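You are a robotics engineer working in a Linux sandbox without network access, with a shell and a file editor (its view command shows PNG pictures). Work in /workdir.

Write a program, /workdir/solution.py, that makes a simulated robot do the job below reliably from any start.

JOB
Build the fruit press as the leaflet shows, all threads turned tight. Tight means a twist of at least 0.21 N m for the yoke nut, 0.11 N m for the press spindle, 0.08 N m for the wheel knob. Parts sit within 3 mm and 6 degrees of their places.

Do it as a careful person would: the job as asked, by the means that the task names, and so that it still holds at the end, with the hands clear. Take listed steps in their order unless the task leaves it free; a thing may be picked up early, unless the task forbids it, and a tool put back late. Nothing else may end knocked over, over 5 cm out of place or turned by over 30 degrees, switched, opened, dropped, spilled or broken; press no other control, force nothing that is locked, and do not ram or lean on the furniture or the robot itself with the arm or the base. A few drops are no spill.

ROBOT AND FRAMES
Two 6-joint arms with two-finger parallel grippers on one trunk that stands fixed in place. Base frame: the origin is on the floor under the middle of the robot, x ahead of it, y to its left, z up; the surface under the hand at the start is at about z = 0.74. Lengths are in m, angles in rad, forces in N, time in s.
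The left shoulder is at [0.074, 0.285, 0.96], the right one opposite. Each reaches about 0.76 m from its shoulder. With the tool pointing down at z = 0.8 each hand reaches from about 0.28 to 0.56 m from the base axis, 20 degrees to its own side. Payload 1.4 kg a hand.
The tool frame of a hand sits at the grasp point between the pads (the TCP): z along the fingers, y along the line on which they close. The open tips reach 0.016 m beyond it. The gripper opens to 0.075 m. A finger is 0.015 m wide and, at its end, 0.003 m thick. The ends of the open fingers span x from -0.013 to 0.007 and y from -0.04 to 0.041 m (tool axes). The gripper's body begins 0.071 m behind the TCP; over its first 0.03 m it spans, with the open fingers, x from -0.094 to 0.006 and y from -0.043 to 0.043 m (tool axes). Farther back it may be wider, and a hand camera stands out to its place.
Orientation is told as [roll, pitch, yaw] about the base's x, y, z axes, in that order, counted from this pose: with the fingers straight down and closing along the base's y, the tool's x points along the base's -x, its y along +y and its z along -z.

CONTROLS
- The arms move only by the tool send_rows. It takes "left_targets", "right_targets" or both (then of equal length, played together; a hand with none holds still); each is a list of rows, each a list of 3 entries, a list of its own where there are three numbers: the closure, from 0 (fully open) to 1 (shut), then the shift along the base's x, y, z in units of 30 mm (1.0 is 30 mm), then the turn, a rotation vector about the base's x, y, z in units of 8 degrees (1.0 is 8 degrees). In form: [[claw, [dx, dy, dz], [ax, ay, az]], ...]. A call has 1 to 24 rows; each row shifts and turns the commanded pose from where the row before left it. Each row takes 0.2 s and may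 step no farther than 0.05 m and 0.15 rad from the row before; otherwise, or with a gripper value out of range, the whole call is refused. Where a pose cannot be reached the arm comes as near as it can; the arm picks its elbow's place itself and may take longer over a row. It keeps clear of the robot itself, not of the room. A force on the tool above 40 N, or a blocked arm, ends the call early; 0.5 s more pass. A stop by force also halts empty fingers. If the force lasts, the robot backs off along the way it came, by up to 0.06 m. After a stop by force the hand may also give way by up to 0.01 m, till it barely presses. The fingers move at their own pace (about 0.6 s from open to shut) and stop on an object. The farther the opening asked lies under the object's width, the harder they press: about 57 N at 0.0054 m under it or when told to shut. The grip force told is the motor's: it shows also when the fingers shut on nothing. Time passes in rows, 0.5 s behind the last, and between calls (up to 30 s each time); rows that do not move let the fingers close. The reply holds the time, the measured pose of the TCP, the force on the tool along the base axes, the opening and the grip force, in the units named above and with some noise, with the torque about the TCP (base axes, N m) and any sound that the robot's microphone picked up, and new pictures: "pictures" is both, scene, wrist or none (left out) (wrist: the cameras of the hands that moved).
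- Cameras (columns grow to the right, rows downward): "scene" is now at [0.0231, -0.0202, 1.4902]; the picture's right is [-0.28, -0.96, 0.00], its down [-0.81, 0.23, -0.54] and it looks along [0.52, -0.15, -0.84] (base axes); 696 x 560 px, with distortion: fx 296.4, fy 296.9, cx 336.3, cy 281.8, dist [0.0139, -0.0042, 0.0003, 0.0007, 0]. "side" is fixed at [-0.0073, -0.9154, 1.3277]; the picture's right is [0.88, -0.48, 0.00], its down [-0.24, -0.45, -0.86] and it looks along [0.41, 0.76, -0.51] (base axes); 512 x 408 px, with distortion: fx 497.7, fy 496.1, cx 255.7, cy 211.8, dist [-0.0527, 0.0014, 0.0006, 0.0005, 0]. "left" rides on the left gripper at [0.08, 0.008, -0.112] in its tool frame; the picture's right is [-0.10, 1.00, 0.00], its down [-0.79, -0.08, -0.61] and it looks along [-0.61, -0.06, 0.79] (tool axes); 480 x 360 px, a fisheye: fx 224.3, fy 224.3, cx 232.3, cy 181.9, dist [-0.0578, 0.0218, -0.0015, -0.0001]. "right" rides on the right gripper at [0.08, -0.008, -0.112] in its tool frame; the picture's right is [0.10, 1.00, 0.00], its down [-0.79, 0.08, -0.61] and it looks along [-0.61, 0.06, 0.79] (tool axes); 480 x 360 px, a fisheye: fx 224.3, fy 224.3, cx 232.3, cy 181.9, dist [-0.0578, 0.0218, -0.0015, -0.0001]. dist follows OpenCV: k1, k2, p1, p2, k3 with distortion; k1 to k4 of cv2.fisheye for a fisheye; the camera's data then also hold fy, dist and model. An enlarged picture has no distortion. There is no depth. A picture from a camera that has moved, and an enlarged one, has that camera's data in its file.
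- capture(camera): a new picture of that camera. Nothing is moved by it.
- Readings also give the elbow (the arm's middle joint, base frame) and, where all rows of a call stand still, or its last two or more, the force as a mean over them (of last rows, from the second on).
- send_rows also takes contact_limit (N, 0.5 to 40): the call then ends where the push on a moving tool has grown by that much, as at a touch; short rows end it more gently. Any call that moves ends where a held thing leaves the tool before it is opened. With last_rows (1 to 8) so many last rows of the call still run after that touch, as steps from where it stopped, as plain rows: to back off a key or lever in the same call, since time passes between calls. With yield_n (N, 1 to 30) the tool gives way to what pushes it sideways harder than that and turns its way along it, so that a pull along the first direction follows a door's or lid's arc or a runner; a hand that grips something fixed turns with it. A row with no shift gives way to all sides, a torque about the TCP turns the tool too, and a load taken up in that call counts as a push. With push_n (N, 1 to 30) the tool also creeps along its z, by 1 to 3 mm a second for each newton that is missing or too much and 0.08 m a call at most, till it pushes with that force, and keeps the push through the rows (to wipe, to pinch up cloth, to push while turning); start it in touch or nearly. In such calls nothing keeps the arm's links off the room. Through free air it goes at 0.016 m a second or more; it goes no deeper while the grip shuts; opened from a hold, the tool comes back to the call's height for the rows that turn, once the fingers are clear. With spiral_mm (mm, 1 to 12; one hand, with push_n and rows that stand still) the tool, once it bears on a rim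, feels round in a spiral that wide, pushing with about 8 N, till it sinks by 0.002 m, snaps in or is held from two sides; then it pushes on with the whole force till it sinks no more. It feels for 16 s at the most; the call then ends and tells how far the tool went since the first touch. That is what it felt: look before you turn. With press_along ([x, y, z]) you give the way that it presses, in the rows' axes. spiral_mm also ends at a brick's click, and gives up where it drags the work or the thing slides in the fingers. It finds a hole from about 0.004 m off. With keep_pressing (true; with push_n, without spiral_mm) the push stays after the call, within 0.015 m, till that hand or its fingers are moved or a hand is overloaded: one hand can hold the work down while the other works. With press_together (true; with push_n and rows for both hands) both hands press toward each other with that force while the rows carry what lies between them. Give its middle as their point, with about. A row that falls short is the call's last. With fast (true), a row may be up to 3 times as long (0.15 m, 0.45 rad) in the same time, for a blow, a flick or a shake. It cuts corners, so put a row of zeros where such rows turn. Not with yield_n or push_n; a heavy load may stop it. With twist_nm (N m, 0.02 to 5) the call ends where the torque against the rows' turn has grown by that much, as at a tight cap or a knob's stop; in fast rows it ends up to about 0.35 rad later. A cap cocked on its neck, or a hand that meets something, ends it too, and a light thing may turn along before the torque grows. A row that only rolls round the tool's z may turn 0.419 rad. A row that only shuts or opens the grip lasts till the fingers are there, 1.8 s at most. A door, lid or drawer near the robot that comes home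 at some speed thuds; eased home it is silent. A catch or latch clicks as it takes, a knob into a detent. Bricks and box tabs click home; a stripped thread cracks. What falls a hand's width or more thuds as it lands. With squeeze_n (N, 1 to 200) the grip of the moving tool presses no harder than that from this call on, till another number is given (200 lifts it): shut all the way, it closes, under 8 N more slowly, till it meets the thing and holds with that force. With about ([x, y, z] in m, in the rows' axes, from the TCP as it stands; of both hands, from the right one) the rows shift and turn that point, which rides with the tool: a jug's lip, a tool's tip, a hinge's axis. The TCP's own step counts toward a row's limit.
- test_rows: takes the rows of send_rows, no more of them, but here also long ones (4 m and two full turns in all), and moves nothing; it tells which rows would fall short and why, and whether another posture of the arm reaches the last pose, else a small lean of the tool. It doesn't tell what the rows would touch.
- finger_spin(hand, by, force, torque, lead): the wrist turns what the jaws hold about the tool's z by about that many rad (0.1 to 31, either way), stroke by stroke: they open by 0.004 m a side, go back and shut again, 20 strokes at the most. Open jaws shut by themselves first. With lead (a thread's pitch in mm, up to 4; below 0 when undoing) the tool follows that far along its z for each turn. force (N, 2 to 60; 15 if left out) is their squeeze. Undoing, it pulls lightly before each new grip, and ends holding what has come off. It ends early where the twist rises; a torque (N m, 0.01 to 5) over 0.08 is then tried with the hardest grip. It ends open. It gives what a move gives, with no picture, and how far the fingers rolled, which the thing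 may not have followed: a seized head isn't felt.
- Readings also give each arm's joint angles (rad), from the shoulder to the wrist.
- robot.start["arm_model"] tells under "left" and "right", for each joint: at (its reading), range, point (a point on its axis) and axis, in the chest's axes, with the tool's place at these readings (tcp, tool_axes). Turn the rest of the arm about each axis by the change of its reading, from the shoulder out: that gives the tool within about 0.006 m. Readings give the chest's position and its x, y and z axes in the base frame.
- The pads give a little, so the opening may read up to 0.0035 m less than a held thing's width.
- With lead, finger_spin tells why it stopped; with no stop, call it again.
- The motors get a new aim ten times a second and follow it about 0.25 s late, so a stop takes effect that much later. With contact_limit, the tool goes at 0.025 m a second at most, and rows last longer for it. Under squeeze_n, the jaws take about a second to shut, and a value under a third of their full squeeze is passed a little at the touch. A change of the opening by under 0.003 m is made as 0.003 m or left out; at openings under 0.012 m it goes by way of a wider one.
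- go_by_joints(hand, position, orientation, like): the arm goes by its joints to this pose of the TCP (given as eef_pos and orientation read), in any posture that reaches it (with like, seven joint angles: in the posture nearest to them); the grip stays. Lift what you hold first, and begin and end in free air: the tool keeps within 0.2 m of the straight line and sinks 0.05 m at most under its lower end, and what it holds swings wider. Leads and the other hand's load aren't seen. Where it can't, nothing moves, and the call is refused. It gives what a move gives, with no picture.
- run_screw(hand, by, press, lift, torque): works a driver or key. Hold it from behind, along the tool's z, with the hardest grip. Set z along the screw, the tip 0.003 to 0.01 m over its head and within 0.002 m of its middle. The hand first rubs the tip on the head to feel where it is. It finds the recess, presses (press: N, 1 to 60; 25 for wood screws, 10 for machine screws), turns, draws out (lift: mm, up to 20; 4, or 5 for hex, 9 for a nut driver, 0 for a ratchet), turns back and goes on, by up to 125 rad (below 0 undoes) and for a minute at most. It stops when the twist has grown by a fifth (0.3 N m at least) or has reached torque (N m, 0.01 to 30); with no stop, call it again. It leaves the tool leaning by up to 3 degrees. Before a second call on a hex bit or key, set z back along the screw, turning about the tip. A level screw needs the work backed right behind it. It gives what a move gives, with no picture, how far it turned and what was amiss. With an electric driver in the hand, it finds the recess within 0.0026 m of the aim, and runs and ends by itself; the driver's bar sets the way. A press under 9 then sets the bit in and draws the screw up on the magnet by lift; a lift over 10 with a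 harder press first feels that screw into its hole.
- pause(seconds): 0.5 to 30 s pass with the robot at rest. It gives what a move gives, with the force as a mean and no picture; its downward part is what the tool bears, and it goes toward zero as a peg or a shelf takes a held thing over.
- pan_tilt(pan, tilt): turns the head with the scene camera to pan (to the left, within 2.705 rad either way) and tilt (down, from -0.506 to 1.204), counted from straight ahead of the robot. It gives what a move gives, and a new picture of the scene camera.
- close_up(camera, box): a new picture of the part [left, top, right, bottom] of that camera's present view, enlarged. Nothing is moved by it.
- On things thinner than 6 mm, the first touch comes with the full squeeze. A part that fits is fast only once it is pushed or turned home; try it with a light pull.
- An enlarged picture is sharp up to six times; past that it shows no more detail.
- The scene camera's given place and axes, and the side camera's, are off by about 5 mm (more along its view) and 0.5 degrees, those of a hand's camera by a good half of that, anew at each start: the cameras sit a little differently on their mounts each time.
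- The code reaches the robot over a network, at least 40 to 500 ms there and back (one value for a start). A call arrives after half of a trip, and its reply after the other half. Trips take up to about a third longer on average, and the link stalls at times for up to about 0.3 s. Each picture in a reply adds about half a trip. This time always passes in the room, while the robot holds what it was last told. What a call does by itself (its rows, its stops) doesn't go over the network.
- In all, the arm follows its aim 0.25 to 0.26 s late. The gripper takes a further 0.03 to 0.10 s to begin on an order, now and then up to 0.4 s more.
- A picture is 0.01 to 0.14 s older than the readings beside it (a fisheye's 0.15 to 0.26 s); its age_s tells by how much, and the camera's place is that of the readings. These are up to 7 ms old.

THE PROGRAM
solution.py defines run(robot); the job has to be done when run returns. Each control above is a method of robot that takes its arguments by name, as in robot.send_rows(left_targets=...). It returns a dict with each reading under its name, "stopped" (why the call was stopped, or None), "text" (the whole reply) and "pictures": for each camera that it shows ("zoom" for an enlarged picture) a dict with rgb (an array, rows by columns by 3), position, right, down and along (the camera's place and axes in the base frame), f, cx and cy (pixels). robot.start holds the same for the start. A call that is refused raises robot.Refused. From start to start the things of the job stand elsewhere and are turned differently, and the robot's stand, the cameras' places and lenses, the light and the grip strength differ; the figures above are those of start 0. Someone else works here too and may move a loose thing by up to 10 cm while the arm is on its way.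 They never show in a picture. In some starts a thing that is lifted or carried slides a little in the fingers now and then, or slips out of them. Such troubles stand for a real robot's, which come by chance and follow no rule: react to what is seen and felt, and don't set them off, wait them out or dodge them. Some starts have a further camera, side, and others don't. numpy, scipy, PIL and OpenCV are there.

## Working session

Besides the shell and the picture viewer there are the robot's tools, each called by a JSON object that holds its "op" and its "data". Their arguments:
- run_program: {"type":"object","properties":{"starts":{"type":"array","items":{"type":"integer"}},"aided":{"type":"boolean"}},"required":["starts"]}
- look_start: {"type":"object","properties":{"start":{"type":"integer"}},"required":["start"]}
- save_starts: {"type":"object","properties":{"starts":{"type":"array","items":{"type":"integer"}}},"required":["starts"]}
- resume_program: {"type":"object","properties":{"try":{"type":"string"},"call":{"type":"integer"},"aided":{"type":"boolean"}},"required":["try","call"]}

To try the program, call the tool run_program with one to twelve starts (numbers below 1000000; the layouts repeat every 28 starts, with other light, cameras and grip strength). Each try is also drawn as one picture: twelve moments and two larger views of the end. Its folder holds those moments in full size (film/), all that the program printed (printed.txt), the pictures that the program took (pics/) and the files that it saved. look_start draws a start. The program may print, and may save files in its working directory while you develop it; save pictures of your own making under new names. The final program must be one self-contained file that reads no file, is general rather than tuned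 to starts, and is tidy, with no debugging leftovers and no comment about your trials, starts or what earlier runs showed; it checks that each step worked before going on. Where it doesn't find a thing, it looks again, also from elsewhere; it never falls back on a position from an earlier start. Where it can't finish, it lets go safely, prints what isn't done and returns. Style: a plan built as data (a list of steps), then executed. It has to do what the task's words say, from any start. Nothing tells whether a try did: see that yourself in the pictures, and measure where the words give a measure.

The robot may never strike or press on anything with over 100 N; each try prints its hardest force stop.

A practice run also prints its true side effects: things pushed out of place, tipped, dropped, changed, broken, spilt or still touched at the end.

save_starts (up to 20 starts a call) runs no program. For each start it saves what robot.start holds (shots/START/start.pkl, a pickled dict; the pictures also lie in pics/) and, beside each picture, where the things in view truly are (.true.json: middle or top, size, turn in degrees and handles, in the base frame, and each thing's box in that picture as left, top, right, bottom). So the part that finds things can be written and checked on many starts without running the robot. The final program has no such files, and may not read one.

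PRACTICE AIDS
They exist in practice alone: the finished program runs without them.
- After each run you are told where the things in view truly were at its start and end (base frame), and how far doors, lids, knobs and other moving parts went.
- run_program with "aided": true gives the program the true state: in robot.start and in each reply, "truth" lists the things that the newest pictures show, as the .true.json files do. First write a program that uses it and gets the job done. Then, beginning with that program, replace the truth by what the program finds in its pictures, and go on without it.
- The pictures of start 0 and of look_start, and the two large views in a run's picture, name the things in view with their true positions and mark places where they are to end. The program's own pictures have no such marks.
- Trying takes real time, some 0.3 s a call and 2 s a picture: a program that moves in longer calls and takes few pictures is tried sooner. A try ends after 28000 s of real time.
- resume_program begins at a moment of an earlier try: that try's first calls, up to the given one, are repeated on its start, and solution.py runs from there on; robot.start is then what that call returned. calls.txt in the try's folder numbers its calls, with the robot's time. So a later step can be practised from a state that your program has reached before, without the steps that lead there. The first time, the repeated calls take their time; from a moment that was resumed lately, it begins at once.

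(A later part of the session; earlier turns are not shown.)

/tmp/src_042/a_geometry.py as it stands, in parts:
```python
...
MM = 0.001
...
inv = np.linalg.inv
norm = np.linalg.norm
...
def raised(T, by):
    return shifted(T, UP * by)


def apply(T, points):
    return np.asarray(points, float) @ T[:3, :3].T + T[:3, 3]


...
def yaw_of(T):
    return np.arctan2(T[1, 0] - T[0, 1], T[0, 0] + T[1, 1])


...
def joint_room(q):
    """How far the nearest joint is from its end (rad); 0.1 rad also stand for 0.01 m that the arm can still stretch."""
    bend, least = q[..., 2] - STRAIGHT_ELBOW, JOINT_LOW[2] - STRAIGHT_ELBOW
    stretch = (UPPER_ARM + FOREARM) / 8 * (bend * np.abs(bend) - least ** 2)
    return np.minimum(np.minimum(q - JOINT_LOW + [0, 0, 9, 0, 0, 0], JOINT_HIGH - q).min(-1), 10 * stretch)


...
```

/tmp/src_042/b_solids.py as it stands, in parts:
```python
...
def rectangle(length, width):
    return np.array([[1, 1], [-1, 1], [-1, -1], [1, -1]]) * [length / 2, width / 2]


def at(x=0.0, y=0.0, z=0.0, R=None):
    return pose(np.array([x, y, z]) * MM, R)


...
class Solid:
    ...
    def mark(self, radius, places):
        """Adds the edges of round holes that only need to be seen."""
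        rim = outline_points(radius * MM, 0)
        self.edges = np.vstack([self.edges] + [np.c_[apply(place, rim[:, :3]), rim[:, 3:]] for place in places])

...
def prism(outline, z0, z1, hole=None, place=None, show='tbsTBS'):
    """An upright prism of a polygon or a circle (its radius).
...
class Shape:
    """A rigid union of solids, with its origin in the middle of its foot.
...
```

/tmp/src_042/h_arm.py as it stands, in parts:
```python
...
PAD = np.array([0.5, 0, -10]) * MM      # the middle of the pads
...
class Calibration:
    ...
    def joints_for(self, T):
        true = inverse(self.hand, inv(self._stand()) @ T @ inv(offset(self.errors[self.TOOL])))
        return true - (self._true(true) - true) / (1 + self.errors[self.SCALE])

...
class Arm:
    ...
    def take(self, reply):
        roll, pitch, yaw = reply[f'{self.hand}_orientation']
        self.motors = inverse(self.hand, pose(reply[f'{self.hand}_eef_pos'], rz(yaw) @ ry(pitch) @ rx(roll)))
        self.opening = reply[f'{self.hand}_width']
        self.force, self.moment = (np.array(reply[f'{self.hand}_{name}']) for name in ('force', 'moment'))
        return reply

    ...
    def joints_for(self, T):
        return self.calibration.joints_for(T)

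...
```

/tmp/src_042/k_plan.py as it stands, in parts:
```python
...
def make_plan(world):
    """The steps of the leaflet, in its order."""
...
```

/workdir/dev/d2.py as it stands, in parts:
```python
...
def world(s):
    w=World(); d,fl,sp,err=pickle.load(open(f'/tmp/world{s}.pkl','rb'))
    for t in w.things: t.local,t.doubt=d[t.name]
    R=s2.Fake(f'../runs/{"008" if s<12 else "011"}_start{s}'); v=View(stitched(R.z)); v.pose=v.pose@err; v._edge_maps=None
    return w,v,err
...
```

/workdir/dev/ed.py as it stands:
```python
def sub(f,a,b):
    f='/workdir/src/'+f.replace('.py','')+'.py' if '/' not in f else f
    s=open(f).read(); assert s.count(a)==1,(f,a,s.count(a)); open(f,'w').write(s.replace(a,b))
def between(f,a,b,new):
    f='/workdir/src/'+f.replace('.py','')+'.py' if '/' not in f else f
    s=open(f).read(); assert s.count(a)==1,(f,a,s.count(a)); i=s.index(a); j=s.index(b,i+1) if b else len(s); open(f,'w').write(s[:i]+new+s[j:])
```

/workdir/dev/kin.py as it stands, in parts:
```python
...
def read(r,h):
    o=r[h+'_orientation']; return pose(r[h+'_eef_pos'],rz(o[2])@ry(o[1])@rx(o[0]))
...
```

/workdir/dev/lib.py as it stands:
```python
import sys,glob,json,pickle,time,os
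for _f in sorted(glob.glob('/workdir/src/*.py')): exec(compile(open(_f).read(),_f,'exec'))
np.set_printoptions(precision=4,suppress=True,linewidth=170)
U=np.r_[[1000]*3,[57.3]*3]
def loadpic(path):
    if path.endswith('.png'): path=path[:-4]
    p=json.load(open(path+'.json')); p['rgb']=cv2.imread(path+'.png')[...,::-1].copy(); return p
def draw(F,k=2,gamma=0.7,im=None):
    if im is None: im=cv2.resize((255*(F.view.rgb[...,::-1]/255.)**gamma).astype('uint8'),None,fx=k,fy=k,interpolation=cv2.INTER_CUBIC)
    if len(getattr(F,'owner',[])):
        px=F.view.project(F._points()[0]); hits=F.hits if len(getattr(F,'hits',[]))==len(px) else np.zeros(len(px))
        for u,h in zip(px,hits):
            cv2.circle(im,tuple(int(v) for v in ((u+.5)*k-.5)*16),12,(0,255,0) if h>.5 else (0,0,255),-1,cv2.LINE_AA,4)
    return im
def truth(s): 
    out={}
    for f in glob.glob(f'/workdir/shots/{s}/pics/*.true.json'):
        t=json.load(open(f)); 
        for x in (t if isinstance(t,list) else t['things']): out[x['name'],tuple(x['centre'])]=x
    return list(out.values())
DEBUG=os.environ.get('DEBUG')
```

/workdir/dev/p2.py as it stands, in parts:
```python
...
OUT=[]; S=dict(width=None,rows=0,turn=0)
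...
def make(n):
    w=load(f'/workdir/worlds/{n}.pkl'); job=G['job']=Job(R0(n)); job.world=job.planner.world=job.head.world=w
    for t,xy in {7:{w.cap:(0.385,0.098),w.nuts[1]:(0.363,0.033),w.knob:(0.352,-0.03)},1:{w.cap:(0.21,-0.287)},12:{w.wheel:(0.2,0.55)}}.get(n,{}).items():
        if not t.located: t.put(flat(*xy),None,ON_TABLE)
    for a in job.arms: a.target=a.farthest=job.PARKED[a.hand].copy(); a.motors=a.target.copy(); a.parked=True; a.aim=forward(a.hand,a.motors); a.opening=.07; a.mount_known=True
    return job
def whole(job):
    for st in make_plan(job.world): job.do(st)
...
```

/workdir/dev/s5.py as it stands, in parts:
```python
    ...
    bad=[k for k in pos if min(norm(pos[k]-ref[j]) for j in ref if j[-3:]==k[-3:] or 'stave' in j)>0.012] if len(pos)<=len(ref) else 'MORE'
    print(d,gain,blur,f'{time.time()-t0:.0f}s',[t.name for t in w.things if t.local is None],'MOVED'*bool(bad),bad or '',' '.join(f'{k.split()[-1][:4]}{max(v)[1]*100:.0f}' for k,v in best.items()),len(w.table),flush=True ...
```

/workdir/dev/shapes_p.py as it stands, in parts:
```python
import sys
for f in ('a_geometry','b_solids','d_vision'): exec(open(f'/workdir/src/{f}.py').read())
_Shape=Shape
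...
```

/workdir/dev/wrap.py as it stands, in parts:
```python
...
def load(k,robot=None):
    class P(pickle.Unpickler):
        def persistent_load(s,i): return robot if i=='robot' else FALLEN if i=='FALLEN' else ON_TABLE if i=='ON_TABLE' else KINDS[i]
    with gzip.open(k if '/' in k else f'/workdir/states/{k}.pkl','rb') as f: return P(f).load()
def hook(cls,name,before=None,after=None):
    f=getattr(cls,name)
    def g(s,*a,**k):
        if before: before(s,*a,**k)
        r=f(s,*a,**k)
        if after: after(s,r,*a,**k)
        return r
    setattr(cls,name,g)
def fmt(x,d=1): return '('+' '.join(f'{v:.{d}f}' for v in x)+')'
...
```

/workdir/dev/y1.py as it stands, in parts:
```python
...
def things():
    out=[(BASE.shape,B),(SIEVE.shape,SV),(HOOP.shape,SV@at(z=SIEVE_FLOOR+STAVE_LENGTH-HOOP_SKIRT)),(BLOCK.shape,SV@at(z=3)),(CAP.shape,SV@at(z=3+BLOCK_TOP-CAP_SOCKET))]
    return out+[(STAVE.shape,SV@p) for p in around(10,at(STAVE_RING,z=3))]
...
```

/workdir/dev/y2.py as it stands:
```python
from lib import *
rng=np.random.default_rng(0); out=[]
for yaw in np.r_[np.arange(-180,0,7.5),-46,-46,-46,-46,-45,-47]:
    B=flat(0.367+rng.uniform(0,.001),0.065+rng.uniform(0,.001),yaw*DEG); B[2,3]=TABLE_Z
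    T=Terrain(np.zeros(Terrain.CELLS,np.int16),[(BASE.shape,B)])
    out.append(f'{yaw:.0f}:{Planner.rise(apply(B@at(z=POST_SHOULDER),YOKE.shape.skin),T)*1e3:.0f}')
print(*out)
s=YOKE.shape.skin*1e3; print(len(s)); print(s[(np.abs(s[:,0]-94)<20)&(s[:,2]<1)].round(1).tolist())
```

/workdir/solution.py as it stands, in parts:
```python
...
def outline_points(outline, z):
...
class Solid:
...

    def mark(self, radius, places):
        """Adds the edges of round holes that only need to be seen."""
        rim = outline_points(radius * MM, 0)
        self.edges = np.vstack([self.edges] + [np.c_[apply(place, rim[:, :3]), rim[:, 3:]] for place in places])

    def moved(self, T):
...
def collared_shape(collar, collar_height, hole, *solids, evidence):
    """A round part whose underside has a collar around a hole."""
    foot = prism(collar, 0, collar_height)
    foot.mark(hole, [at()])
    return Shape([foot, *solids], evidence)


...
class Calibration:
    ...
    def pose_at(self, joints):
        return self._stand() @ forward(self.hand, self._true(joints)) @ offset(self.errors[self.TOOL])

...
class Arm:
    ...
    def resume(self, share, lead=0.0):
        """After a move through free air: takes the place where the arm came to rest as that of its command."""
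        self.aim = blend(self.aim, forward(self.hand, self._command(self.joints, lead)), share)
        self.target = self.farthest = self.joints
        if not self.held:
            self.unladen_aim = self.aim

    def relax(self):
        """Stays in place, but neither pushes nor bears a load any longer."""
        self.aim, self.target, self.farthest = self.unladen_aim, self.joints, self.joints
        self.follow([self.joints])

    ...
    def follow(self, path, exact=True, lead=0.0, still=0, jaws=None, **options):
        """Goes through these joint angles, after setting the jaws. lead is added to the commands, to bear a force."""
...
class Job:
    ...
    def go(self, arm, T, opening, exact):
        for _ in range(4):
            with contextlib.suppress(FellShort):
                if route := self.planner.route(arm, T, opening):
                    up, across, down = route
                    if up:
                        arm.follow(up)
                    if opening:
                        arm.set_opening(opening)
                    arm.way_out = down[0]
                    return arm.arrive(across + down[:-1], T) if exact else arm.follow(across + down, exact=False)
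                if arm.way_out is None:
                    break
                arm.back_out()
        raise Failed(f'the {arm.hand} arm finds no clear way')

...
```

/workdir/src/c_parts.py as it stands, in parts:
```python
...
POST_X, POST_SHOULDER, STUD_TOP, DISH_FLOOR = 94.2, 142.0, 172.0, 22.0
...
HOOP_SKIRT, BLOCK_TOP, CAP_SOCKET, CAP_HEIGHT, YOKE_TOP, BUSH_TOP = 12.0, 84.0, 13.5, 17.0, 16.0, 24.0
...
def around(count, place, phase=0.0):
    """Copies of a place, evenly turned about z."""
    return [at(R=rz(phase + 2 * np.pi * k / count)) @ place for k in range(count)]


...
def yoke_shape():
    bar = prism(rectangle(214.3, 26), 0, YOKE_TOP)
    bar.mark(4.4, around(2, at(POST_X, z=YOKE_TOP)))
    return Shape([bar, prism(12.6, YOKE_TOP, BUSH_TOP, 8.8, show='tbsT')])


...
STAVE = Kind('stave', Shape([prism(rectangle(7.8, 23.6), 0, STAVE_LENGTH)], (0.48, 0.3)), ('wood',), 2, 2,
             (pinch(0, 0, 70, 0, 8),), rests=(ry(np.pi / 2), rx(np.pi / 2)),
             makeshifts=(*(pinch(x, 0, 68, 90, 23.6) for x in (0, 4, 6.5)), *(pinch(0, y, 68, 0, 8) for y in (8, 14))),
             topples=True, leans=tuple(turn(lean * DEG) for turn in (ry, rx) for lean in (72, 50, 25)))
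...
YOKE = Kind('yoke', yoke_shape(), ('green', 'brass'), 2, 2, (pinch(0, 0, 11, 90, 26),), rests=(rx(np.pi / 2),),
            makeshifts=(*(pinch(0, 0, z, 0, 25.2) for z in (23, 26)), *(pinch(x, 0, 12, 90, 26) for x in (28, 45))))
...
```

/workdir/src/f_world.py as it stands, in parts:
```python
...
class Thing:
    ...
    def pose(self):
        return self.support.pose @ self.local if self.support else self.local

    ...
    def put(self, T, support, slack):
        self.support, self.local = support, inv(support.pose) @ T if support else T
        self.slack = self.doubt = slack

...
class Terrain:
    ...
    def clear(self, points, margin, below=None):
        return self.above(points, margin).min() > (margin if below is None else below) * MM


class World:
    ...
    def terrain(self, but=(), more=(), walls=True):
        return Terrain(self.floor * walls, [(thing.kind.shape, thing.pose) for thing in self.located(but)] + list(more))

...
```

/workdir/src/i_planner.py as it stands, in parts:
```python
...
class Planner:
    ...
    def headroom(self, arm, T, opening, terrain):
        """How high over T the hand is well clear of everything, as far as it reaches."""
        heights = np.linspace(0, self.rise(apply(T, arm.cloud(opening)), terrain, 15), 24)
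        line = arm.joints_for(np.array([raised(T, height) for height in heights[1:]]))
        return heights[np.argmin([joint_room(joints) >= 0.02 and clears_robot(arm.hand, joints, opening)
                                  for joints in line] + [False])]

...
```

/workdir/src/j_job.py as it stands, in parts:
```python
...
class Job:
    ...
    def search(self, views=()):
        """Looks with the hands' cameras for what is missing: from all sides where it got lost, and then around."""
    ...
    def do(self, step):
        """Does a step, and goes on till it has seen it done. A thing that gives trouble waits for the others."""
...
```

```bash
cd /workdir/dev; export OMP_NUM_THREADS=1 OPENBLAS_NUM_THREADS=1; cat > e_.py <<'E'
from ed import *
sub('c_parts','''    bar = prism(rectangle(214.3, 26), 0, YOKE_TOP)
    bar.mark(4.4, around(2, at(POST_X, z=YOKE_TOP)))
    return Shape([bar, prism(12.6, YOKE_TOP, BUSH_TOP, 8.8, show='tbsT')])
''','''    bores = [prism(4.4, 0, YOKE_TOP, place=place, show='t') for place in around(2, at(POST_X))]
    return Shape([prism(rectangle(214.3, 26), 0, YOKE_TOP), prism(12.6, YOKE_TOP, BUSH_TOP, 8.8, show='tbsT'), *bores])
''')
E
python3 e_.py; python3 y2.py | head -2; cat > y3.py <<'E'
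from p2 import *
def pp(j,t,m):
    rise=j.planner.rise(apply(m.place.entry,t.kind.shape.skin),j.world.terrain())
    OUT.append(f'[rise{rise*1e3:.0f} gates{[round(g*1e3) for g,_ in m.place.gates]}]')
hook(Job,'put',pp)
for n in map(int,sys.argv[1:]):
    OUT.clear(); job=make(n)
    try: whole(job)
    except KeyError as e: OUT.append('FAILED '+str(e))
    print(n,' '.join(OUT))
E
timeout 500 python3 y3.py 12 | cut -c1-1500
```

```text
-180:38 -172:38 -165:38 -158:38 -150:38 -142:38 -135:38 -128:38 -120:38 -112:38 -105:38 -98:38 -90:38 -82:38 -75:38 -68:38 -60:38 -52:38 -45:38 -38:38 -30:38 -22:38 -15:38 -8:38 -46:38 -46:38 -46:38 -46:38 -45:38 -47:38
710
12 cap:l0> cap:l0> [rise8 gates[]] nut:l0> [rise8 gates[]] pull170l sieve:l0 [rise11 gates[4]] r10 r10 [rise23 gates[76, 15]] l30 [rise23 gates[76, 15]] r0 [rise23 gates[76, 15]] r10G6 [rise84 gates[76, 15]] r20 [rise84 gates[76, 15]] r20G6 [rise84 gates[76, 15]] r30 [rise84 gates[76, 15]] r20 [rise84 gates[76, 15]] r40 [rise84 gates[76, 15]] r30 [rise84 gates[76, 15]] hoop:l0 [rise20 gates[12]] block:l50 [rise87 gates[79, 15]] cap:l0 [rise21 gates[14]] yoke:r30m> [rise8 gates[]] yoke:l20 [rise38 gates[30]] nut:l0s3.2 [rise14 gates[6]] nut:l20s2.4 [rise14 gates[6]] spind:r60s2.2 [rise45 gates[37]] wheel:l20 [rise33 gates[26, 12]] knob:r20> [rise8 gates[]] knob:l10s2.8 [rise13 gates[5]]
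```

```bash
cd /workdir; for d in 042_start25 042_start27 041_start20; do echo == $d; awk '/STEP lay the yoke/{f=1} /STEP screw the two/{f=0} f' runs/$d/log.txt | awk '/STATE put/{f=1} f' | cut -c1-200 | head -24; done
```

```text
== 042_start25
[445] STATE put fa482c24d935 call 445 t 849.5
[446]  r rows4 z56 lag (-4.3 -1.1 -13.5) (-0.2 1.6 -0.2) F (-1 0 -6) M (0.01 -0.05 0.01) w25.9
[448]  r rows37 z195 lag (-0.1 1.6 -11.5) (0.3 2.1 0.4) F (0 -0 -2) M (0.10 0.03 -0.09) w25.9
[449]  LOOK r corr (1.7 1.0 -1.4) (0.1 -0.3 0.1) base:579/78/72(-0.3 -0.5 0.0) hoop:568/78/76 sieve:258/74/67 7:84/72/55 held 435/82/81 d(1.6 -0.1 -3.0 -0.4 -0.3 0.4) 0.5s
[450]  r rows11 z192 lag (2.9 -0.1 30.1) (0.0 -2.8 -0.1) F (2 2 14) M (0.08 0.15 -0.17) w25.9
[451]  r rows2 z192 lag (2.9 0.0 30.1) (0.0 -2.8 -0.1) F (1 2 13) M (0.15 0.11 -0.12) w25.9
[452]  r rows3 z192 lag (2.9 -0.3 35.9) (0.0 -3.3 -0.2) F (1 3 15) M (-0.01 0.19 -0.21) w25.9
[453]  r rows6 z193 lag (2.5 0.2 17.8) (0.1 -2.5 -0.1) F (-3 -1 -4) M (0.02 -0.01 -0.04) w25.9
[454]  LOOK r corr (-0.3 0.8 1.2) (0.1 0.1 0.0) base:598/77/76(0.2 0.0 0.0) hoop:580/77/74 sieve:289/73/70 10:58/46/42 held 438/80/74 d(0.1 0.0 -0.0 0.3 -0.2 -0.2) 0.4s
[455]  r rows9 z184 lag (0.7 0.6 22.7) (0.6 -1.4 -0.4) F (3 1 10) M (0.21 0.08 -0.12) w25.9
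[456]  r rows2 z184 lag (0.7 0.6 22.7) (0.6 -1.5 -0.4) F (2 2 10) M (0.24 0.02 -0.14) w25.9
[457]  r rows3 z184 lag (1.2 -0.6 28.5) (0.4 -2.0 -0.6) F (2 2 12) M (0.13 0.10 -0.19) w25.9
[458]  r rows6 z184 lag (-0.2 -0.9 9.0) (0.1 -0.7 -0.1) F (-3 -2 -6) M (-0.02 0.01 -0.02) w25.9
[459]  LOOK r corr (0.3 0.2 -0.1) (-0.0 0.0 -0.0) base:607/76/73(-0.6 -0.4 0.0) hoop:574/79/78 sieve:315/74/67 10:64/48/43 held 427/73/68 d(0.4 -0.1 0.2 -0.3 -5.3 0.1) 0.4s
[460]  r rows9 z164 lag (0.7 2.2 2.7) (0.8 0.6 0.3) F (2 1 1) M (0.38 -0.10 0.02) w25.9
[461]  r rows2 z164 lag (0.7 2.2 2.7) (0.8 0.6 0.3) F (2 -0 1) M (0.38 -0.06 -0.04) w25.9
[462]  LOOK r corr (0.3 -0.5 -0.5) (-0.2 -0.0 -0.1) base:569/77/74(-0.1 0.5 0.0) hoop:539/78/75 sieve:302/73/62 block:122/84/73 held 422/81/78 d(-0.1 -0.0 -0.1 -0.1 0.4 0.1) 0.4s
[463]  r rows3 z164 lag (0.8 1.7 2.9) (0.7 0.1 0.2) F (2 1 -3) M (-0.08 0.06 -0.06) w25.9
[464]  r rows1 z163 lag (-0.5 -0.0 -0.5) (-0.1 0.3 0.0) F (-2 -0 -4) M (-0.04 -0.04 -0.08) w25.9
[465]  r rows1 z164 lag (0.8 -0.3 -0.0) (0.1 -0.0 0.2) F (-1 -0 -1) M (0.05 -0.05 -0.04) w45.8
[466]  r rows7 z202 lag (1.2 0.5 4.7) (0.0 0.3 0.4) F (-0 -0 -1) M (-0.01 -0.01 -0.01) w45.8
[467]  LOOK r corr (1.3 0.1 0.9) (0.2 -0.4 -0.2) yoke:533/83/82(1.4 -0.0 -0.9) base:338/70/59(1.1 0.3 0.0) hoop:610/79/75 sieve:339/71/68 0.4s
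[467] PLACED yoke (0.0 0.3 -0.9 0.0 1.1 -0.1)
== 042_start27
[386] STATE put f7d15691634f call 386 t 727.1
[387]  r rows4 z56 lag (0.9 0.8 -12.9) (0.6 0.3 0.1) F (-1 1 -7) M (-0.06 -0.02 -0.02) w25.9
[388]  r rows21 z191 lag (-1.0 0.9 -14.7) (0.7 1.8 -0.1) F (-2 -1 -6) M (0.01 0.01 0.00) w25.9
[389]  LOOK r corr (2.0 -0.4 -0.0) (-0.1 -0.4 0.1) base:572/69/64(-0.3 -0.4 0.0) hoop:568/76/70 sieve:237/54/47 5:80/66/63 held 427/80/78 d(0.0 -0.0 -0.1 -0.3 -0.7 -0.2) 0.4s
[390]  r rows11 z160 lag (0.5 0.6 1.8) (0.5 -0.1 0.1) F (3 1 0) M (0.23 -0.02 -0.10) w25.9
[391]  r rows2 z160 lag (0.4 0.6 1.8) (0.5 -0.1 0.1) F (2 0 0) M (0.25 -0.03 -0.07) w25.9
[392]  LOOK r corr (-0.4 -0.3 0.1) (-0.1 0.2 -0.0) base:570/72/70(-0.1 -0.1 0.0) hoop:566/74/68 sieve:282/57/46 8:127/69/60 held 428/81/80 d(-0.0 0.1 -0.0 0.1 -0.1 0.0) 0.4s
[393]  r rows1 z158 lag (0.1 -0.5 -1.3) (0.0 -0.1 -0.0) F (1 1 2) M (0.26 -0.05 -0.09) w25.9
[394]  r rows1 z158 lag (0.1 -1.3 -1.5) (0.0 0.1 -0.1) F (-0 -0 0) M (0.01 -0.01 0.01) w45.9
[395]  r rows7 z202 lag (1.6 -1.2 2.9) (0.1 -0.3 0.3) F (0 -0 -2) M (-0.01 -0.05 -0.01) w45.9
[396]  LOOK r corr (0.3 0.4 1.8) (0.2 -0.2 -0.1) yoke:538/86/84(0.6 -0.4 -1.1) base:348/68/65(0.6 -0.5 0.0) hoop:638/80/79 sieve:325/61/59 0.4s
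[396] PLACED yoke (-0.1 -0.0 -1.1 -0.0 0.1 0.3)
== 041_start20
[375] STATE put 723f0c2b7296 call 375 t 707.5
[376]  r rows5 z87 lag (-4.5 2.0 -7.7) (0.7 1.3 0.1) F (1 1 -7) M (-0.03 -0.05 -0.05) w26.0
[377]  r rows16 z196 lag (-1.4 2.2 -13.3) (0.1 1.9 0.1) F (0 0 -2) M (0.27 0.03 0.01) w26.0
[378]  LOOK r corr (0.3 -0.3 -2.3) (-0.2 0.0 -0.0) base:541/79/77(0.4 -0.6 0.0) hoop:573/78/71 sieve:238/62/53 9:70/70/70 held 422/81/77 d(0.2 -0.0 -0.4 0.1 -0.9 0.1) 0.5s
[379]  r rows9 z163 lag (0.5 0.9 1.2) (0.6 0.2 0.1) F (2 2 1) M (0.39 0.02 -0.02) w26.0
[380]  r rows2 z163 lag (0.5 0.9 1.2) (0.6 0.1 0.1) F (2 1 0) M (0.31 0.04 -0.02) w26.0
[381]  LOOK r corr (-0.6 -0.4 0.8) (-0.0 0.1 0.0) base:563/77/75(0.1 -0.0 0.0) hoop:568/72/70 sieve:292/62/55 block:114/70/43 held 422/82/80 d(-0.2 -0.0 0.2 -0.3 0.1 0.0) 0.4s
[382]  r rows1 z163 lag (0.1 0.4 -0.9) (-0.1 -0.0 -0.1) F (-3 -3 0) M (0.33 -0.02 0.09) w26.0
[383]  r rows1 z163 lag (0.4 -0.2 -0.4) (0.1 0.0 -0.2) F (1 0 0) M (0.01 -0.02 -0.01) w46.0
[384]  r rows7 z200 lag (2.6 0.1 2.3) (-0.1 -0.5 0.1) F (0 0 -0) M (0.04 0.00 0.01) w46.0
[385]  LOOK r corr (-0.4 -0.0 0.4) (0.1 0.1 0.1) yoke:535/85/81(-0.3 0.0 -0.7) base:330/77/76(-0.2 -0.0 0.0) hoop:636/77/75 sieve:316/68/67 0.5s
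[385] PLACED yoke (0.0 0.0 -0.7 -0.1 0.1 0.2)
```

```bash
cd /workdir/dev; export OMP_NUM_THREADS=1 OPENBLAS_NUM_THREADS=1; cat > y4.py <<'E'
from p2 import *
class Done(Exception): pass
def pp(j,t,m):
    if t.kind is YOKE and m.place.support:
        a=m.give.arm; hs=np.arange(0,120)*MM
        room=joint_room(a.joints_for(np.array([raised(m.give.pose,h) for h in hs])))
        OUT.append(f'[top{np.argmax(np.r_[room,-1]<0.0)} high{j.planner.headroom(a,m.give.pose,.026,j.world.terrain())*1e3:.0f}]')
hook(Job,'put',pp)
for n in map(int,sys.argv[1:]):
    OUT.clear(); job=make(n); t0=time.time()
    try:
        for st in make_plan(job.world)[:7]:
            if st.things[0].kind is STAVE:
                for s,p in zip(st.things,st.places): s.put(p.pose,p.support,p.slack)
            else: job.do(st)
    except KeyError as e: OUT.append('FAILED '+str(e))
    print(n,' '.join(o for o in OUT if o.startswith(('yoke','[','FAIL','SLIDE','pull'))),f'{time.time()-t0:.0f}s',flush=True)
E
(python3 y4.py {0..9} > /tmp/pa.txt 2>&1 & python3 y4.py {10..19} > /tmp/pb.txt 2>&1; wait; cat /tmp/pa.txt /tmp/pb.txt | cut -c1-200)
```

```text
0 pull120r yoke:r10 [top120 high45] 15s
1 pull20r pull20r yoke:r0 [top97 high45] 10s
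2 pull30r pull30r yoke:r0g6 [top96 high45] 11s
3 pull160r SLIDE hoop l40 (-99 14 0) yoke:r0g4 [top84 high45] 20s
4 pull170r yoke:r10 [top117 high45] 16s
5 yoke:r10 [top120 high45] 7s
6 pull70r yoke:r0m> yoke:r10 [top119 high45] 17s
7 pull110r yoke:r10 [top92 high45] 13s
8 yoke:r20g4 [top120 high45] 9s
9 yoke:r0 [top85 high45] 7s
10 pull90r yoke:r10 [top120 high45] 13s
11 pull210r SLIDE hoop l40 (-94 33 0) yoke:r0 [top99 high45] 22s
12 pull170l yoke:r30m> yoke:r30m> yoke:l20 [top120 high45] 21s
13 pull170r yoke:r10 [top114 high45] 17s
14 pull50r pull50r yoke:r0m> yoke:r10 [top120 high45] 10s
15 pull90r yoke:r10 [top120 high45] 15s
16 pull180r SLIDE hoop l40 (-98 18 0) yoke:r10 [top120 high45] 20s
17 pull80r yoke:r10 [top120 high45] 13s
18 pull70r yoke:r10 [top120 high45] 11s
19 pull70r pull70r yoke:r10 [top120 high45] 10s
```

```bash
cd /workdir; python3 - <<'E'
import re,glob,collections
import numpy as np
D=collections.defaultdict(list)
for f in glob.glob('runs/04[12]_*/log.txt'):
    L=open(f).read().split('\n'); name=None
    for i,l in enumerate(L):
        if 'CARRY' in l: name=re.sub(r' \d+','',l.split('CARRY ')[1].split(' left')[0].split(' right')[0]).split()[-1]
        if 'STATE put' in l:
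            r=[]
            for m in L[i+1:i+6]:
                if 'LOOK' in m: break
                g=re.search(r'lag \(([-\d. ]+)\)',m)
                if g: r.append([float(x) for x in g[1].split()])
            if len(r)>=2: D[name].append((r[0][2],r[-1][2],np.linalg.norm(r[0])))
for k,v in D.items():
    v=np.array(v); print(k,len(v),'up z lag: %.1f..%.1f mean %.1f'%(v[:,0].min(),v[:,0].max(),v[:,0].mean()),' end: %.1f..%.1f mean %.1f'%(v[:,1].min(),v[:,1].max(),v[:,1].mean()),'max norm %.1f'%v[:,2].max())
E
```

```text
cap 13 up z lag: -1.6..3.9 mean 1.5  end: -3.5..0.4 mean -1.3 max norm 7.2
knob 15 up z lag: 0.0..5.1 mean 2.8  end: -1.9..1.4 mean -0.2 max norm 6.6
sieve 8 up z lag: -12.7..-2.8 mean -7.5  end: -11.6..-4.7 mean -7.8 max norm 14.8
stave 81 up z lag: 1.1..5.4 mean 3.3  end: -3.8..3.9 mean 0.1 max norm 6.8
hoop 9 up z lag: -12.5..1.6 mean -6.7  end: -10.4..-3.3 mean -5.4 max norm 14.1
block 8 up z lag: -4.5..-1.0 mean -1.7  end: -5.9..-1.3 mean -3.2 max norm 5.0
yoke 9 up z lag: -13.9..-0.1 mean -9.0  end: -14.7..-0.1 mean -11.2 max norm 16.5
nut 23 up z lag: -8.1..2.7 mean -0.2  end: -7.0..2.1 mean -2.2 max norm 8.7
spindle 8 up z lag: -6.5..0.4 mean -2.2  end: -5.4..-1.0 mean -3.4 max norm 7.5
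wheel 11 up z lag: -24.7..-4.3 mean -9.9  end: -12.0..-6.4 mean -9.1 max norm 28.5
```

```bash
cd /workdir/dev; export OMP_NUM_THREADS=1 OPENBLAS_NUM_THREADS=1; cat > e_.py <<'E'
from ed import *
sub('j_job','''                        arm.follow(up)
''','''                        arm.follow(up)
                        arm.bear_load()
''')
sub('h_arm','''    def relax(self):
''','''    def bear_load(self):
        """After a lift: makes up for how far the arm sinks under a heavy load."""
        if self.held and (self.calibration.pose_at(self.target) - self.pose)[2, 3] > 6 * MM:
            self.resume(0.8)

    def relax(self):
''')
sub('b_solids','''    def mark(self, radius, places):
        """Adds the edges of round holes that only need to be seen."""
        rim = outline_points(radius * MM, 0)
        self.edges = np.vstack([self.edges] + [np.c_[apply(place, rim[:, :3]), rim[:, 3:]] for place in places])
''','''    def mark(self, radius):
        """Adds the edge of a round hole in its foot that only needs to be seen."""
        self.edges = np.vstack([self.edges, outline_points(radius * MM, 0)])
''')
sub('c_parts','foot.mark(hole, [at()])','foot.mark(hole)')
E
python3 e_.py; cd ..; cat src/*.py > solution.py; awk 'length>128' solution.py | wc -l; python3 - <<'E'
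import importlib.util
s=importlib.util.spec_from_file_location('x','/workdir/solution.py'); m=importlib.util.module_from_spec(s); s.loader.exec_module(m); print('ok',m.run)
E
cd dev; sed -n 1,30p s2.py; (timeout 400 python3 p2.py 12 | cut -c1-400)
```

```text
0
ok <function run at 0x7fd9c4f38ea0>
from wrap import *
class Fake:
    def __init__(s,d):
        fs=[f for f in sorted(glob.glob(d+'/pics/*_scene.png')) if int(os.path.basename(f).split('_')[0])<14]; s.full=loadpic(fs[-1]); n=int(os.path.basename(fs[-1]).split('_')[0]); s.z=[]
        while os.path.exists(f:=f'{d}/pics/{(n:=n+1):03d}_zoom.png') and (p:=loadpic(f))['position'][2]>1.4: s.z.append(p)
    def capture(s,camera): return {'pictures':{'scene':s.full}}
def survey(d):
    R=Fake(d); w=World(); H=Head(R,w)
    def enl(whole,points): H.v=H._view(stitched(R.z)); return H.v
    H.enlarged=enl; fits=[]; f0=w.fit; w.fit=lambda *a,**k:(fits.append(f0(*a,**k)),fits[-1])[1]
    H.survey(); del w.fit; return w,H,fits[-1],R
def topmap(w,k=2):
    T=w.terrain(); im=cv2.applyColorMap(np.clip(np.sqrt(T.heights/800.)*255,0,255).astype('uint8'),cv2.COLORMAP_JET)
    im[(np.kron(w.spare>0,np.ones((5,5)))>0)&(T.heights==0)]=(200,200,200)
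    return im[::-1,::-1][::k,::k].copy()
def dumpw(w,s):
    class P(pickle.Pickler):
        def persistent_id(s,o): return o.name if isinstance(o,Kind) else None
    for t in w.things: t.sighting=None
    os.makedirs('/workdir/worlds',exist_ok=True)
    with gzip.open(f'/workdir/worlds/{s}.pkl','wb',1) as f: P(f).dump(w)
if __name__=='__main__':
  for d in sys.argv[1:]:
    t0=time.time(); w,H,F,R=survey('../runs/'+d); s=int(d.split('start')[1]); errs=[]
    names={'press base':w.base,'sieve base':w.sieve,'top hoop':w.hoop,'press block':w.block,'thrust cap':w.cap,'press yoke':w.yoke}
    for t in truth(s%28):
        th=names.get(t['name'])
        if th and th.located: errs.append(np.round((th.middle[:2]-t['centre'][:2])*1000).astype(int).tolist())
    print(s,round(time.time()-t0),'missing',[t.name for t in w.things if not t.located],' '.join(f'{t.name.split()[-1][:4]}{t.sighting.match*100:.0f}' for t in w.things[:13] if t.sighting),'err',np.abs(errs-np.mean(errs,0)).max().round())
    cv2.imwrite(f'../v/s{s}.png',draw(F,1)); cv2.imwrite(f'../v/m{s}.png',topmap(w,3)); dumpw(w,s)
12 cap:l0> cap:l0> nut:l0> pull170l sieve:l0 r10 r10 l30 r0 r10G6 r20 r20G6 r30 r20 r40 r30 hoop:l0 block:l50 cap:l0 yoke:r30m> yoke:l20 nut:l0s3.2 nut:l20s2.4 spind:r60s2.2 wheel:l20 knob:r20> knob:l10s2.8 [1377s 64cpu]
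```

```bash
cd /workdir/dev; export OMP_NUM_THREADS=1 OPENBLAS_NUM_THREADS=1; (timeout 300 python3 s2.py 043_start124 | cut -c1-300) & cat > y5.py <<'E'
from p2 import *
def pp(j,t,m):
    if t.kind is YOKE:
        OUT.append(f'[yoke at {fmt(t.middle*1e3,0)} yaw {np.degrees(yaw_of(t.pose)):.0f} pad {fmt(apply(inv(t.pose)@m.take.pose,PAD)*1e3,0)} z {fmt((inv(t.pose)@m.take.pose)[:3,2],2)} to {fmt(m.place.pose[:3,3]*1e3,0)} cost {m.cost:.1f}]')
hook(Job,'carry',pp)
for n in map(int,sys.argv[1:]):
    OUT.clear(); job=make(n); t0=time.time()
    for a in job.arms: a.calibration.looks=3
    try:
        for st in make_plan(job.world)[:7]:
            if st.things[0].kind is STAVE:
                for s,p in zip(st.things,st.places): s.put(p.pose,p.support,p.slack)
            else: job.do(st)
    except KeyError as e: OUT.append('FAILED '+str(e))
    print(n,' '.join(o for o in OUT if o.startswith(('yoke','[','FAIL','SLIDE','pull'))),f'{time.time()-t0:.0f}s',flush=True)
E
python3 y5.py 12 6 14; wait; grep -l "CARRY yoke.*to table" ../runs/*/log.txt | head -20
```

```text
12 pull170l [yoke at (573 -143 752) yaw 127 pad (0 0 26) z (-0.00 0.50 0.87) to (530 55 740) cost 12.6] yoke:r30m> [yoke at (530 55 752) yaw 135 pad (0 0 11) z (0.34 -0.00 0.94) to (344 53 882) cost 2.5] yoke:l20 14s
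124 20 missing [] base87 rack86 siev76 hoop78 bloc90 yoke87 hold87 whee66 cap93 nut79 nut78 knob84 spin50 err 8.0
6 pull70r [yoke at (379 -409 752) yaw 71 pad (-0 0 23) z (0.00 0.00 1.00) to (440 -395 740) cost 8.3] yoke:r0m> [yoke at (440 -395 752) yaw 135 pad (-0 0 11) z (0.17 -0.00 0.98) to (422 -169 882) cost 1.8] yoke:r10 12s
14 pull50r [yoke at (367 -468 752) yaw 85 pad (-45 0 12) z (0.00 0.00 1.00) to (485 -305 740) cost 9.4] yoke:r0m> [yoke at (485 -305 752) yaw -135 pad (0 0 11) z (0.17 -0.00 0.98) to (429 -178 882) cost 1.8] yoke:r10 8s
../runs/018_start3/log.txt
../runs/033_start12/log.txt
../runs/040_start98/log.txt
../runs/041_start21/log.txt
```

```bash
cd /workdir; for d in 033_start12 040_start98 041_start21; do echo == $d; python3 dev/sm.py runs/$d | grep -i -A1 yoke | cut -c1-170 | head -8; done; awk '/CARRY yoke.*to table/{f=1} f' runs/033_start12/log.txt | cut -c1-190 | head -22
```

```text
== 033_start12
458 yoke right 40/40 10/10 14.9 >table @457 put@465 calls 7+9 looks 4 (3.8 5.3 0.0 0.0 0.0 0.7)
474 yoke left 10/10 10/10 1.5 @473 put@483 calls 9+9 looks 4 (0.1 -0.3 -0.4 -0.6 0.1 0.3)
492 first nut left 0/0 10/10 1.7 @491 put@499
== 040_start98
330 yoke right 0/0 10/10 8.8 >table @329 put@338 calls 8+10 looks 4 (-1.9 1.0 0.0 0.0 0.0 0.1)
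348 yoke right 0/0 10/10 1.4 @347 put@355 calls 7+10 looks 5 (-0.2 -0.3 -0.5 -0.2 -0.1 -0.1)
365 first nut right 0/0 10/10 1.4 @364 put@372
== 041_start21
13 yoke right 0/0 10/10 1.4 >table @6 calls 6+0 looks 3 (-68.1 1.5 0.0 0.0 0.0 173.7)
19 yoke right 0/0 10/10 1.4 >table @18
  24 NOTE mishap the yoke is not where it was
  24 MISSING yoke []
  33 FOUND yoke (473 -333 752) tilt 0 None
  33 NOTE still missing []
--
589 yoke right 10/10 10/10 2.2 @588 put@595 calls 6+10 looks 5 (-0.1 -0.3 -0.2 -0.5 -0.1 -0.3)
[458] CARRY yoke right tilt 40/40 gaps 10/10 cost 14.9 to table (440 190 740)
[458] STATE carry 941bfe7e5cbb call 457 t 845.2
[459]  l rows12 z569 lag (-2.6 1.7 6.0) (-0.8 -1.2 -0.5) F (0 1 2) M (-0.01 0.02 -0.02) w54.8
[460]  r rows22 z57 lag (-0.1 -2.2 1.0) (0.1 0.3 0.2) F (-1 -1 2) M (0.03 -0.01 -0.03) w44.8
[461]  LOOK r corr (-1.2 1.8 -0.8) (0.0 0.5 -0.5) rack:917/78/69 yoke:253/74/56 holder:112/54/52 base:93/52/41 0.2s
[462]  LOOK r corr (-0.4 -0.5 -0.2) (-0.1 0.1 -0.0) yoke:388/76/53(-0.0 0.1 0.0) rack:331/70/70 holder:167/65/61 spindle:107/32/26 0.1s
[463]  r rows12 z52 lag (-0.3 -0.3 1.5) (-0.0 0.4 -0.0) F (1 -0 1) M (0.00 0.04 0.00) w44.8
[464]  r rows4 z34 lag (-0.4 0.1 0.1) (-0.0 0.4 0.0) F (-0 -0 1) M (0.03 0.02 0.03) w44.8
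[465]  r rows1 z33 lag (0.3 -0.1 -1.0) (-0.1 -0.1 0.1) F (2 0 3) M (0.01 0.04 0.07) w25.7
[465] STATE put 7ee0f923f86b call 465 t 862.2
[466]  r rows4 z51 lag (-22.1 -7.2 -32.7) (-2.0 5.5 0.1) F (0 -0 -7) M (0.00 -0.06 0.01) w25.7
[467]  r rows17 z72 lag (-6.5 -13.9 -26.5) (-4.5 2.4 -0.8) F (-2 -1 -7) M (-0.01 -0.03 -0.01) w25.7
[468]  LOOK r corr (0.9 1.8 -1.4) (0.4 -0.2 0.3) wheel:154/62/56 base:149/84/80 nut:51/50/45 sieve:23/57/52 held 548/78/41 d(0.0 0.0 0.0 -0.0 -0.0 0.0) 0.2s
[469]  r rows11 z31 lag (-4.9 -4.6 1.6) (-0.3 1.5 -0.3) F (0 -0 2) M (-0.06 -0.06 -0.08) w25.7
[470]  r rows2 z31 lag (-5.0 -4.7 1.7) (-0.3 1.5 -0.3) F (1 0 2) M (-0.10 -0.06 -0.13) w25.7
[471]  r rows1 z30 lag (0.3 -1.1 -0.8) (-0.2 0.1 0.0) F (0 1 -1) M (-0.10 0.24 -0.11) w25.7
[472]  r rows1 z31 lag (-2.9 -0.6 0.1) (0.1 1.1 0.1) F (1 0 1) M (0.00 0.02 0.02) w45.6
[473]  r rows6 z58 lag (0.4 2.1 1.4) (0.3 -0.0 0.3) F (0 -1 -2) M (0.00 0.01 0.00) w45.6
[474]  LOOK r corr (0.5 -0.0 2.6) (0.1 -0.2 0.1) yoke:572/74/50(-3.8 -5.3 0.0) wheel:123/62/54 base:93/83/81 nut:42/49/45 0.2s
[474] PLACED yoke (3.8 5.3 0.0 0.0 0.0 0.7)
[474] CARRY yoke left tilt 10/10 gaps 10/10 cost 1.5 to press base (0 0 142)
[474] STATE carry b8e2e279481d call 473 t 876.5
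```

{"op": "run_program", "data": {"starts": [152,116,128,130]}}

```text
start 152: the program ran to its end; ended at 1724 s after 804 calls; force stops 0; side effects: none; picture: runs/044_start152/film.png
truly, at the start (base frame, m): press base middle [0.466, 0.152, 0.826], turned -51.0 degrees; sieve base middle [0.261, 0.312, 0.749], turned -73.0 degrees; beech stave middle [0.446, -0.133, 0.786], turned 36.0 degrees; beech stave middle [0.478, -0.178, 0.786], turned 36.0 degrees; beech stave middle [0.51, -0.223, 0.786], turned 36.0 degrees; beech stave middle [0.542, -0.267, 0.786], turned 36.0 degrees; beech stave middle [0.574, -0.312, 0.786], turned 36.0 degrees; beech stave middle [0.492, -0.101, 0.786], turned 36.0 degrees; beech stave middle [0.524, -0.145, 0.786], turned 36.0 degrees; beech stave middle [0.556, -0.19, 0.786], turned 36.0 degrees; beech stave middle [0.588, -0.235, 0.786], turned 36.0 degrees; beech stave middle [0.62, -0.28, 0.786], turned 36.0 degrees; top hoop middle [0.417, 0.341, 0.747], turned -64.0 degrees; press block middle [0.658, 0.036, 0.782], turned -59.0 degrees; thrust cap middle [0.4, -0.025, 0.748], turned -52.0 degrees; press yoke middle [0.576, -0.141, 0.752], turned -53.0 degrees
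truly, at the end (base frame, m): press base middle [0.35, 0.05, 0.826], turned -45.0 degrees; sieve base middle [0.359, 0.06, 0.771], turned -81.0 degrees; beech stave middle [0.382, 0.104, 0.803], turned 63.0 degrees; beech stave middle [0.337, 0.015, 0.803], turned -117.0 degrees; beech stave middle [0.395, 0.025, 0.803], turned 135.0 degrees; beech stave middle [0.409, 0.052, 0.803], turned 171.0 degrees; beech stave middle [0.368, 0.01, 0.803], turned 99.0 degrees; beech stave middle [0.324, 0.095, 0.803], turned 135.0 degrees; beech stave middle [0.351, 0.109, 0.803], turned 99.0 degrees; beech stave middle [0.314, 0.037, 0.803], turned -153.0 degrees; beech stave middle [0.31, 0.068, 0.803], turned 171.0 degrees; beech stave middle [0.404, 0.083, 0.803], turned -153.0 degrees; top hoop middle [0.359, 0.06, 0.836], turned -117.0 degrees; press block middle [0.358, 0.059, 0.807], turned -33.0 degrees; thrust cap middle [0.358, 0.059, 0.844], turned -25.0 degrees; press yoke middle [0.36, 0.059, 0.894], turned -45.0 degrees
Done: stand the base where the hands reach over it.
Done: lay the sieve in the dish.
Done: stand the ten staves in the pockets.
Done: set the hoop over the staves.
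Done: lower the block into the basket.
Done: set the cap on the block.
Done: lay the yoke on the posts.
Done: screw the two nuts tight.
Done: screw the spindle down tight.
Done: set the wheel on the spindle.
Done: screw the knob tight.
The press is built.

start 116: the program ran to its end; ended at 1482 s after 723 calls; force stops 0; side effects: none; picture: runs/044_start116/film.png
truly, at the start (base frame, m): press base middle [0.532, -0.061, 0.826], turned -89.0 degrees; sieve base middle [0.529, 0.166, 0.749], turned -152.0 degrees; beech stave middle [0.325, -0.225, 0.786], turned -19.0 degrees; beech stave middle [0.307, -0.277, 0.786], turned -19.0 degrees; beech stave middle [0.289, -0.329, 0.786], turned -19.0 degrees; beech stave middle [0.271, -0.381, 0.786], turned -19.0 degrees; beech stave middle [0.253, -0.433, 0.786], turned -19.0 degrees; beech stave middle [0.378, -0.243, 0.786], turned -19.0 degrees; beech stave middle [0.36, -0.295, 0.786], turned -19.0 degrees; beech stave middle [0.342, -0.347, 0.786], turned -19.0 degrees; beech stave middle [0.324, -0.399, 0.786], turned -19.0 degrees; beech stave middle [0.306, -0.451, 0.786], turned -19.0 degrees; top hoop middle [0.716, 0.146, 0.747], turned 106.0 degrees; press block middle [0.601, -0.389, 0.782], turned 121.0 degrees; thrust cap middle [0.561, -0.485, 0.748], turned -174.0 degrees; press yoke middle [0.416, -0.298, 0.752], turned -96.0 degrees
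truly, at the end (base frame, m): press base middle [0.369, -0.059, 0.826], turned -89.0 degrees; sieve base middle [0.382, -0.059, 0.771], turned 163.0 degrees; beech stave middle [0.334, -0.045, 0.803], turned -17.0 degrees; beech stave middle [0.43, -0.073, 0.803], turned -16.0 degrees; beech stave middle [0.384, -0.108, 0.803], turned -89.0 degrees; beech stave middle [0.43, -0.042, 0.803], turned 20.0 degrees; beech stave middle [0.411, -0.017, 0.803], turned 55.0 degrees; beech stave middle [0.352, -0.019, 0.803], turned -52.0 degrees; beech stave middle [0.381, -0.009, 0.803], turned -89.0 degrees; beech stave middle [0.335, -0.076, 0.803], turned 20.0 degrees; beech stave middle [0.354, -0.1, 0.803], turned -124.0 degrees; beech stave middle [0.412, -0.098, 0.803], turned 127.0 degrees; top hoop middle [0.382, -0.059, 0.836], turned 92.0 degrees; press block middle [0.382, -0.058, 0.807], turned 180.0 degrees; thrust cap middle [0.381, -0.058, 0.844], turned -130.0 degrees; press yoke middle [0.38, -0.059, 0.894], turned 92.0 degrees
Done: stand the base where the hands reach over it.
Done: lay the sieve in the dish.
Done: stand the ten staves in the pockets.
Done: set the hoop over the staves.
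Done: lower the block into the basket.
Done: set the cap on the block.
Done: lay the yoke on the posts.
Done: screw the two nuts tight.
Done: screw the spindle down tight.
Trying again: the hand wheel is not where it was.
Done: set the wheel on the spindle.
Done: screw the knob tight.
The press is built.

start 128: the program ran to its end; ended at 1549 s after 775 calls; force stops 0; side effects: none; picture: runs/044_start128/film.png
truly, at the start (base frame, m): press base middle [0.586, -0.108, 0.826], turned -108.0 degrees; sieve base middle [0.563, 0.124, 0.749], turned -20.0 degrees; beech stave middle [0.376, -0.312, 0.786], turned -25.0 degrees; beech stave middle [0.352, -0.362, 0.786], turned -25.0 degrees; beech stave middle [0.329, -0.412, 0.786], turned -25.0 degrees; beech stave middle [0.306, -0.462, 0.786], turned -25.0 degrees; beech stave middle [0.282, -0.512, 0.786], turned -25.0 degrees; beech stave middle [0.426, -0.336, 0.786], turned -25.0 degrees; beech stave middle [0.403, -0.386, 0.786], turned -25.0 degrees; beech stave middle [0.38, -0.436, 0.786], turned -25.0 degrees; beech stave middle [0.356, -0.485, 0.786], turned -25.0 degrees; beech stave middle [0.333, -0.535, 0.786], turned -25.0 degrees; top hoop middle [0.758, 0.175, 0.747], turned 96.0 degrees; press block middle [0.657, -0.411, 0.782], turned -163.0 degrees; thrust cap middle [0.37, -0.224, 0.748], turned -138.0 degrees; press yoke middle [0.473, -0.372, 0.752], turned -109.0 degrees
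truly, at the end (base frame, m): press base middle [0.42, -0.111, 0.826], turned -125.0 degrees; sieve base middle [0.431, -0.117, 0.771], turned -89.0 degrees; beech stave middle [0.4, -0.077, 0.803], turned -53.0 degrees; beech stave middle [0.46, -0.155, 0.803], turned -53.0 degrees; beech stave middle [0.478, -0.1, 0.803], turned -161.0 degrees; beech stave middle [0.384, -0.133, 0.803], turned -161.0 degrees; beech stave middle [0.478, -0.131, 0.803], turned -17.0 degrees; beech stave middle [0.43, -0.067, 0.803], turned -89.0 degrees; beech stave middle [0.383, -0.103, 0.803], turned -17.0 degrees; beech stave middle [0.432, -0.165, 0.803], turned -89.0 degrees; beech stave middle [0.403, -0.157, 0.803], turned 54.0 degrees; beech stave middle [0.46, -0.075, 0.803], turned 55.0 degrees; top hoop middle [0.43, -0.114, 0.837], turned 50.0 degrees; press block middle [0.431, -0.114, 0.807], turned -141.0 degrees; thrust cap middle [0.431, -0.114, 0.844], turned -150.0 degrees; press yoke middle [0.43, -0.117, 0.894], turned -125.0 degrees
Trying again: the thrust cap is not where it was.
Done: stand the base where the hands reach over it.
Done: lay the sieve in the dish.
Done: stand the ten staves in the pockets.
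Done: set the hoop over the staves.
Done: lower the block into the basket.
Done: set the cap on the block.
Done: lay the yoke on the posts.
Trying again: the fingers have lost the second nut.
Trying again: the fingers have lost the second nut.
Trying again: the fingers have lost the second nut.
Done: screw the two nuts tight.
Done: screw the spindle down tight.
Done: set the wheel on the spindle.
Done: screw the knob tight.
The press is built.

start 130: the program ran to its end; ended at 1309 s after 632 calls; force stops 0; side effects: none; picture: runs/044_start130/film.png
truly, at the start (base frame, m): press base middle [0.469, -0.177, 0.826], turned -104.0 degrees; sieve base middle [0.48, 0.072, 0.749], turned -86.0 degrees; beech stave middle [0.273, -0.339, 0.786], turned -15.0 degrees; beech stave middle [0.259, -0.392, 0.786], turned -15.0 degrees; beech stave middle [0.244, -0.445, 0.786], turned -15.0 degrees; beech stave middle [0.23, -0.498, 0.786], turned -15.0 degrees; beech stave middle [0.216, -0.551, 0.786], turned -15.0 degrees; beech stave middle [0.327, -0.353, 0.786], turned -15.0 degrees; beech stave middle [0.313, -0.406, 0.786], turned -15.0 degrees; beech stave middle [0.298, -0.459, 0.786], turned -15.0 degrees; beech stave middle [0.284, -0.512, 0.786], turned -15.0 degrees; beech stave middle [0.27, -0.565, 0.786], turned -15.0 degrees; top hoop middle [0.586, -0.004, 0.747], turned -109.0 degrees; press block middle [0.56, -0.442, 0.782], turned 34.0 degrees; thrust cap middle [0.301, -0.244, 0.748], turned -103.0 degrees; press yoke middle [0.365, -0.471, 0.752], turned -99.0 degrees
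truly, at the end (base frame, m): press base middle [0.415, -0.183, 0.826], turned -103.0 degrees; sieve base middle [0.426, -0.186, 0.771], turned 6.0 degrees; beech stave middle [0.377, -0.191, 0.803], turned 6.0 degrees; beech stave middle [0.464, -0.152, 0.803], turned 42.0 degrees; beech stave middle [0.476, -0.181, 0.803], turned 6.0 degrees; beech stave middle [0.384, -0.16, 0.803], turned 150.0 degrees; beech stave middle [0.407, -0.14, 0.803], turned 114.0 degrees; beech stave middle [0.389, -0.218, 0.803], turned 42.0 degrees; beech stave middle [0.447, -0.231, 0.803], turned 114.0 degrees; beech stave middle [0.47, -0.211, 0.803], turned 150.0 degrees; beech stave middle [0.415, -0.235, 0.803], turned 78.0 degrees; beech stave middle [0.437, -0.137, 0.803], turned 78.0 degrees; top hoop middle [0.427, -0.186, 0.836], turned -30.0 degrees; press block middle [0.426, -0.186, 0.807], turned 57.0 degrees; thrust cap middle [0.426, -0.186, 0.844], turned 176.0 degrees; press yoke middle [0.426, -0.186, 0.894], turned 78.0 degrees
Done: stand the base where the hands reach over it.
Done: lay the sieve in the dish.
Done: stand the ten staves in the pockets.
Done: set the hoop over the staves.
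Done: lower the block into the basket.
Done: set the cap on the block.
Done: lay the yoke on the posts.
Done: screw the two nuts tight.
Done: screw the spindle down tight.
Done: set the wheel on the spindle.
Done: screw the knob tight.
The press is built.
```

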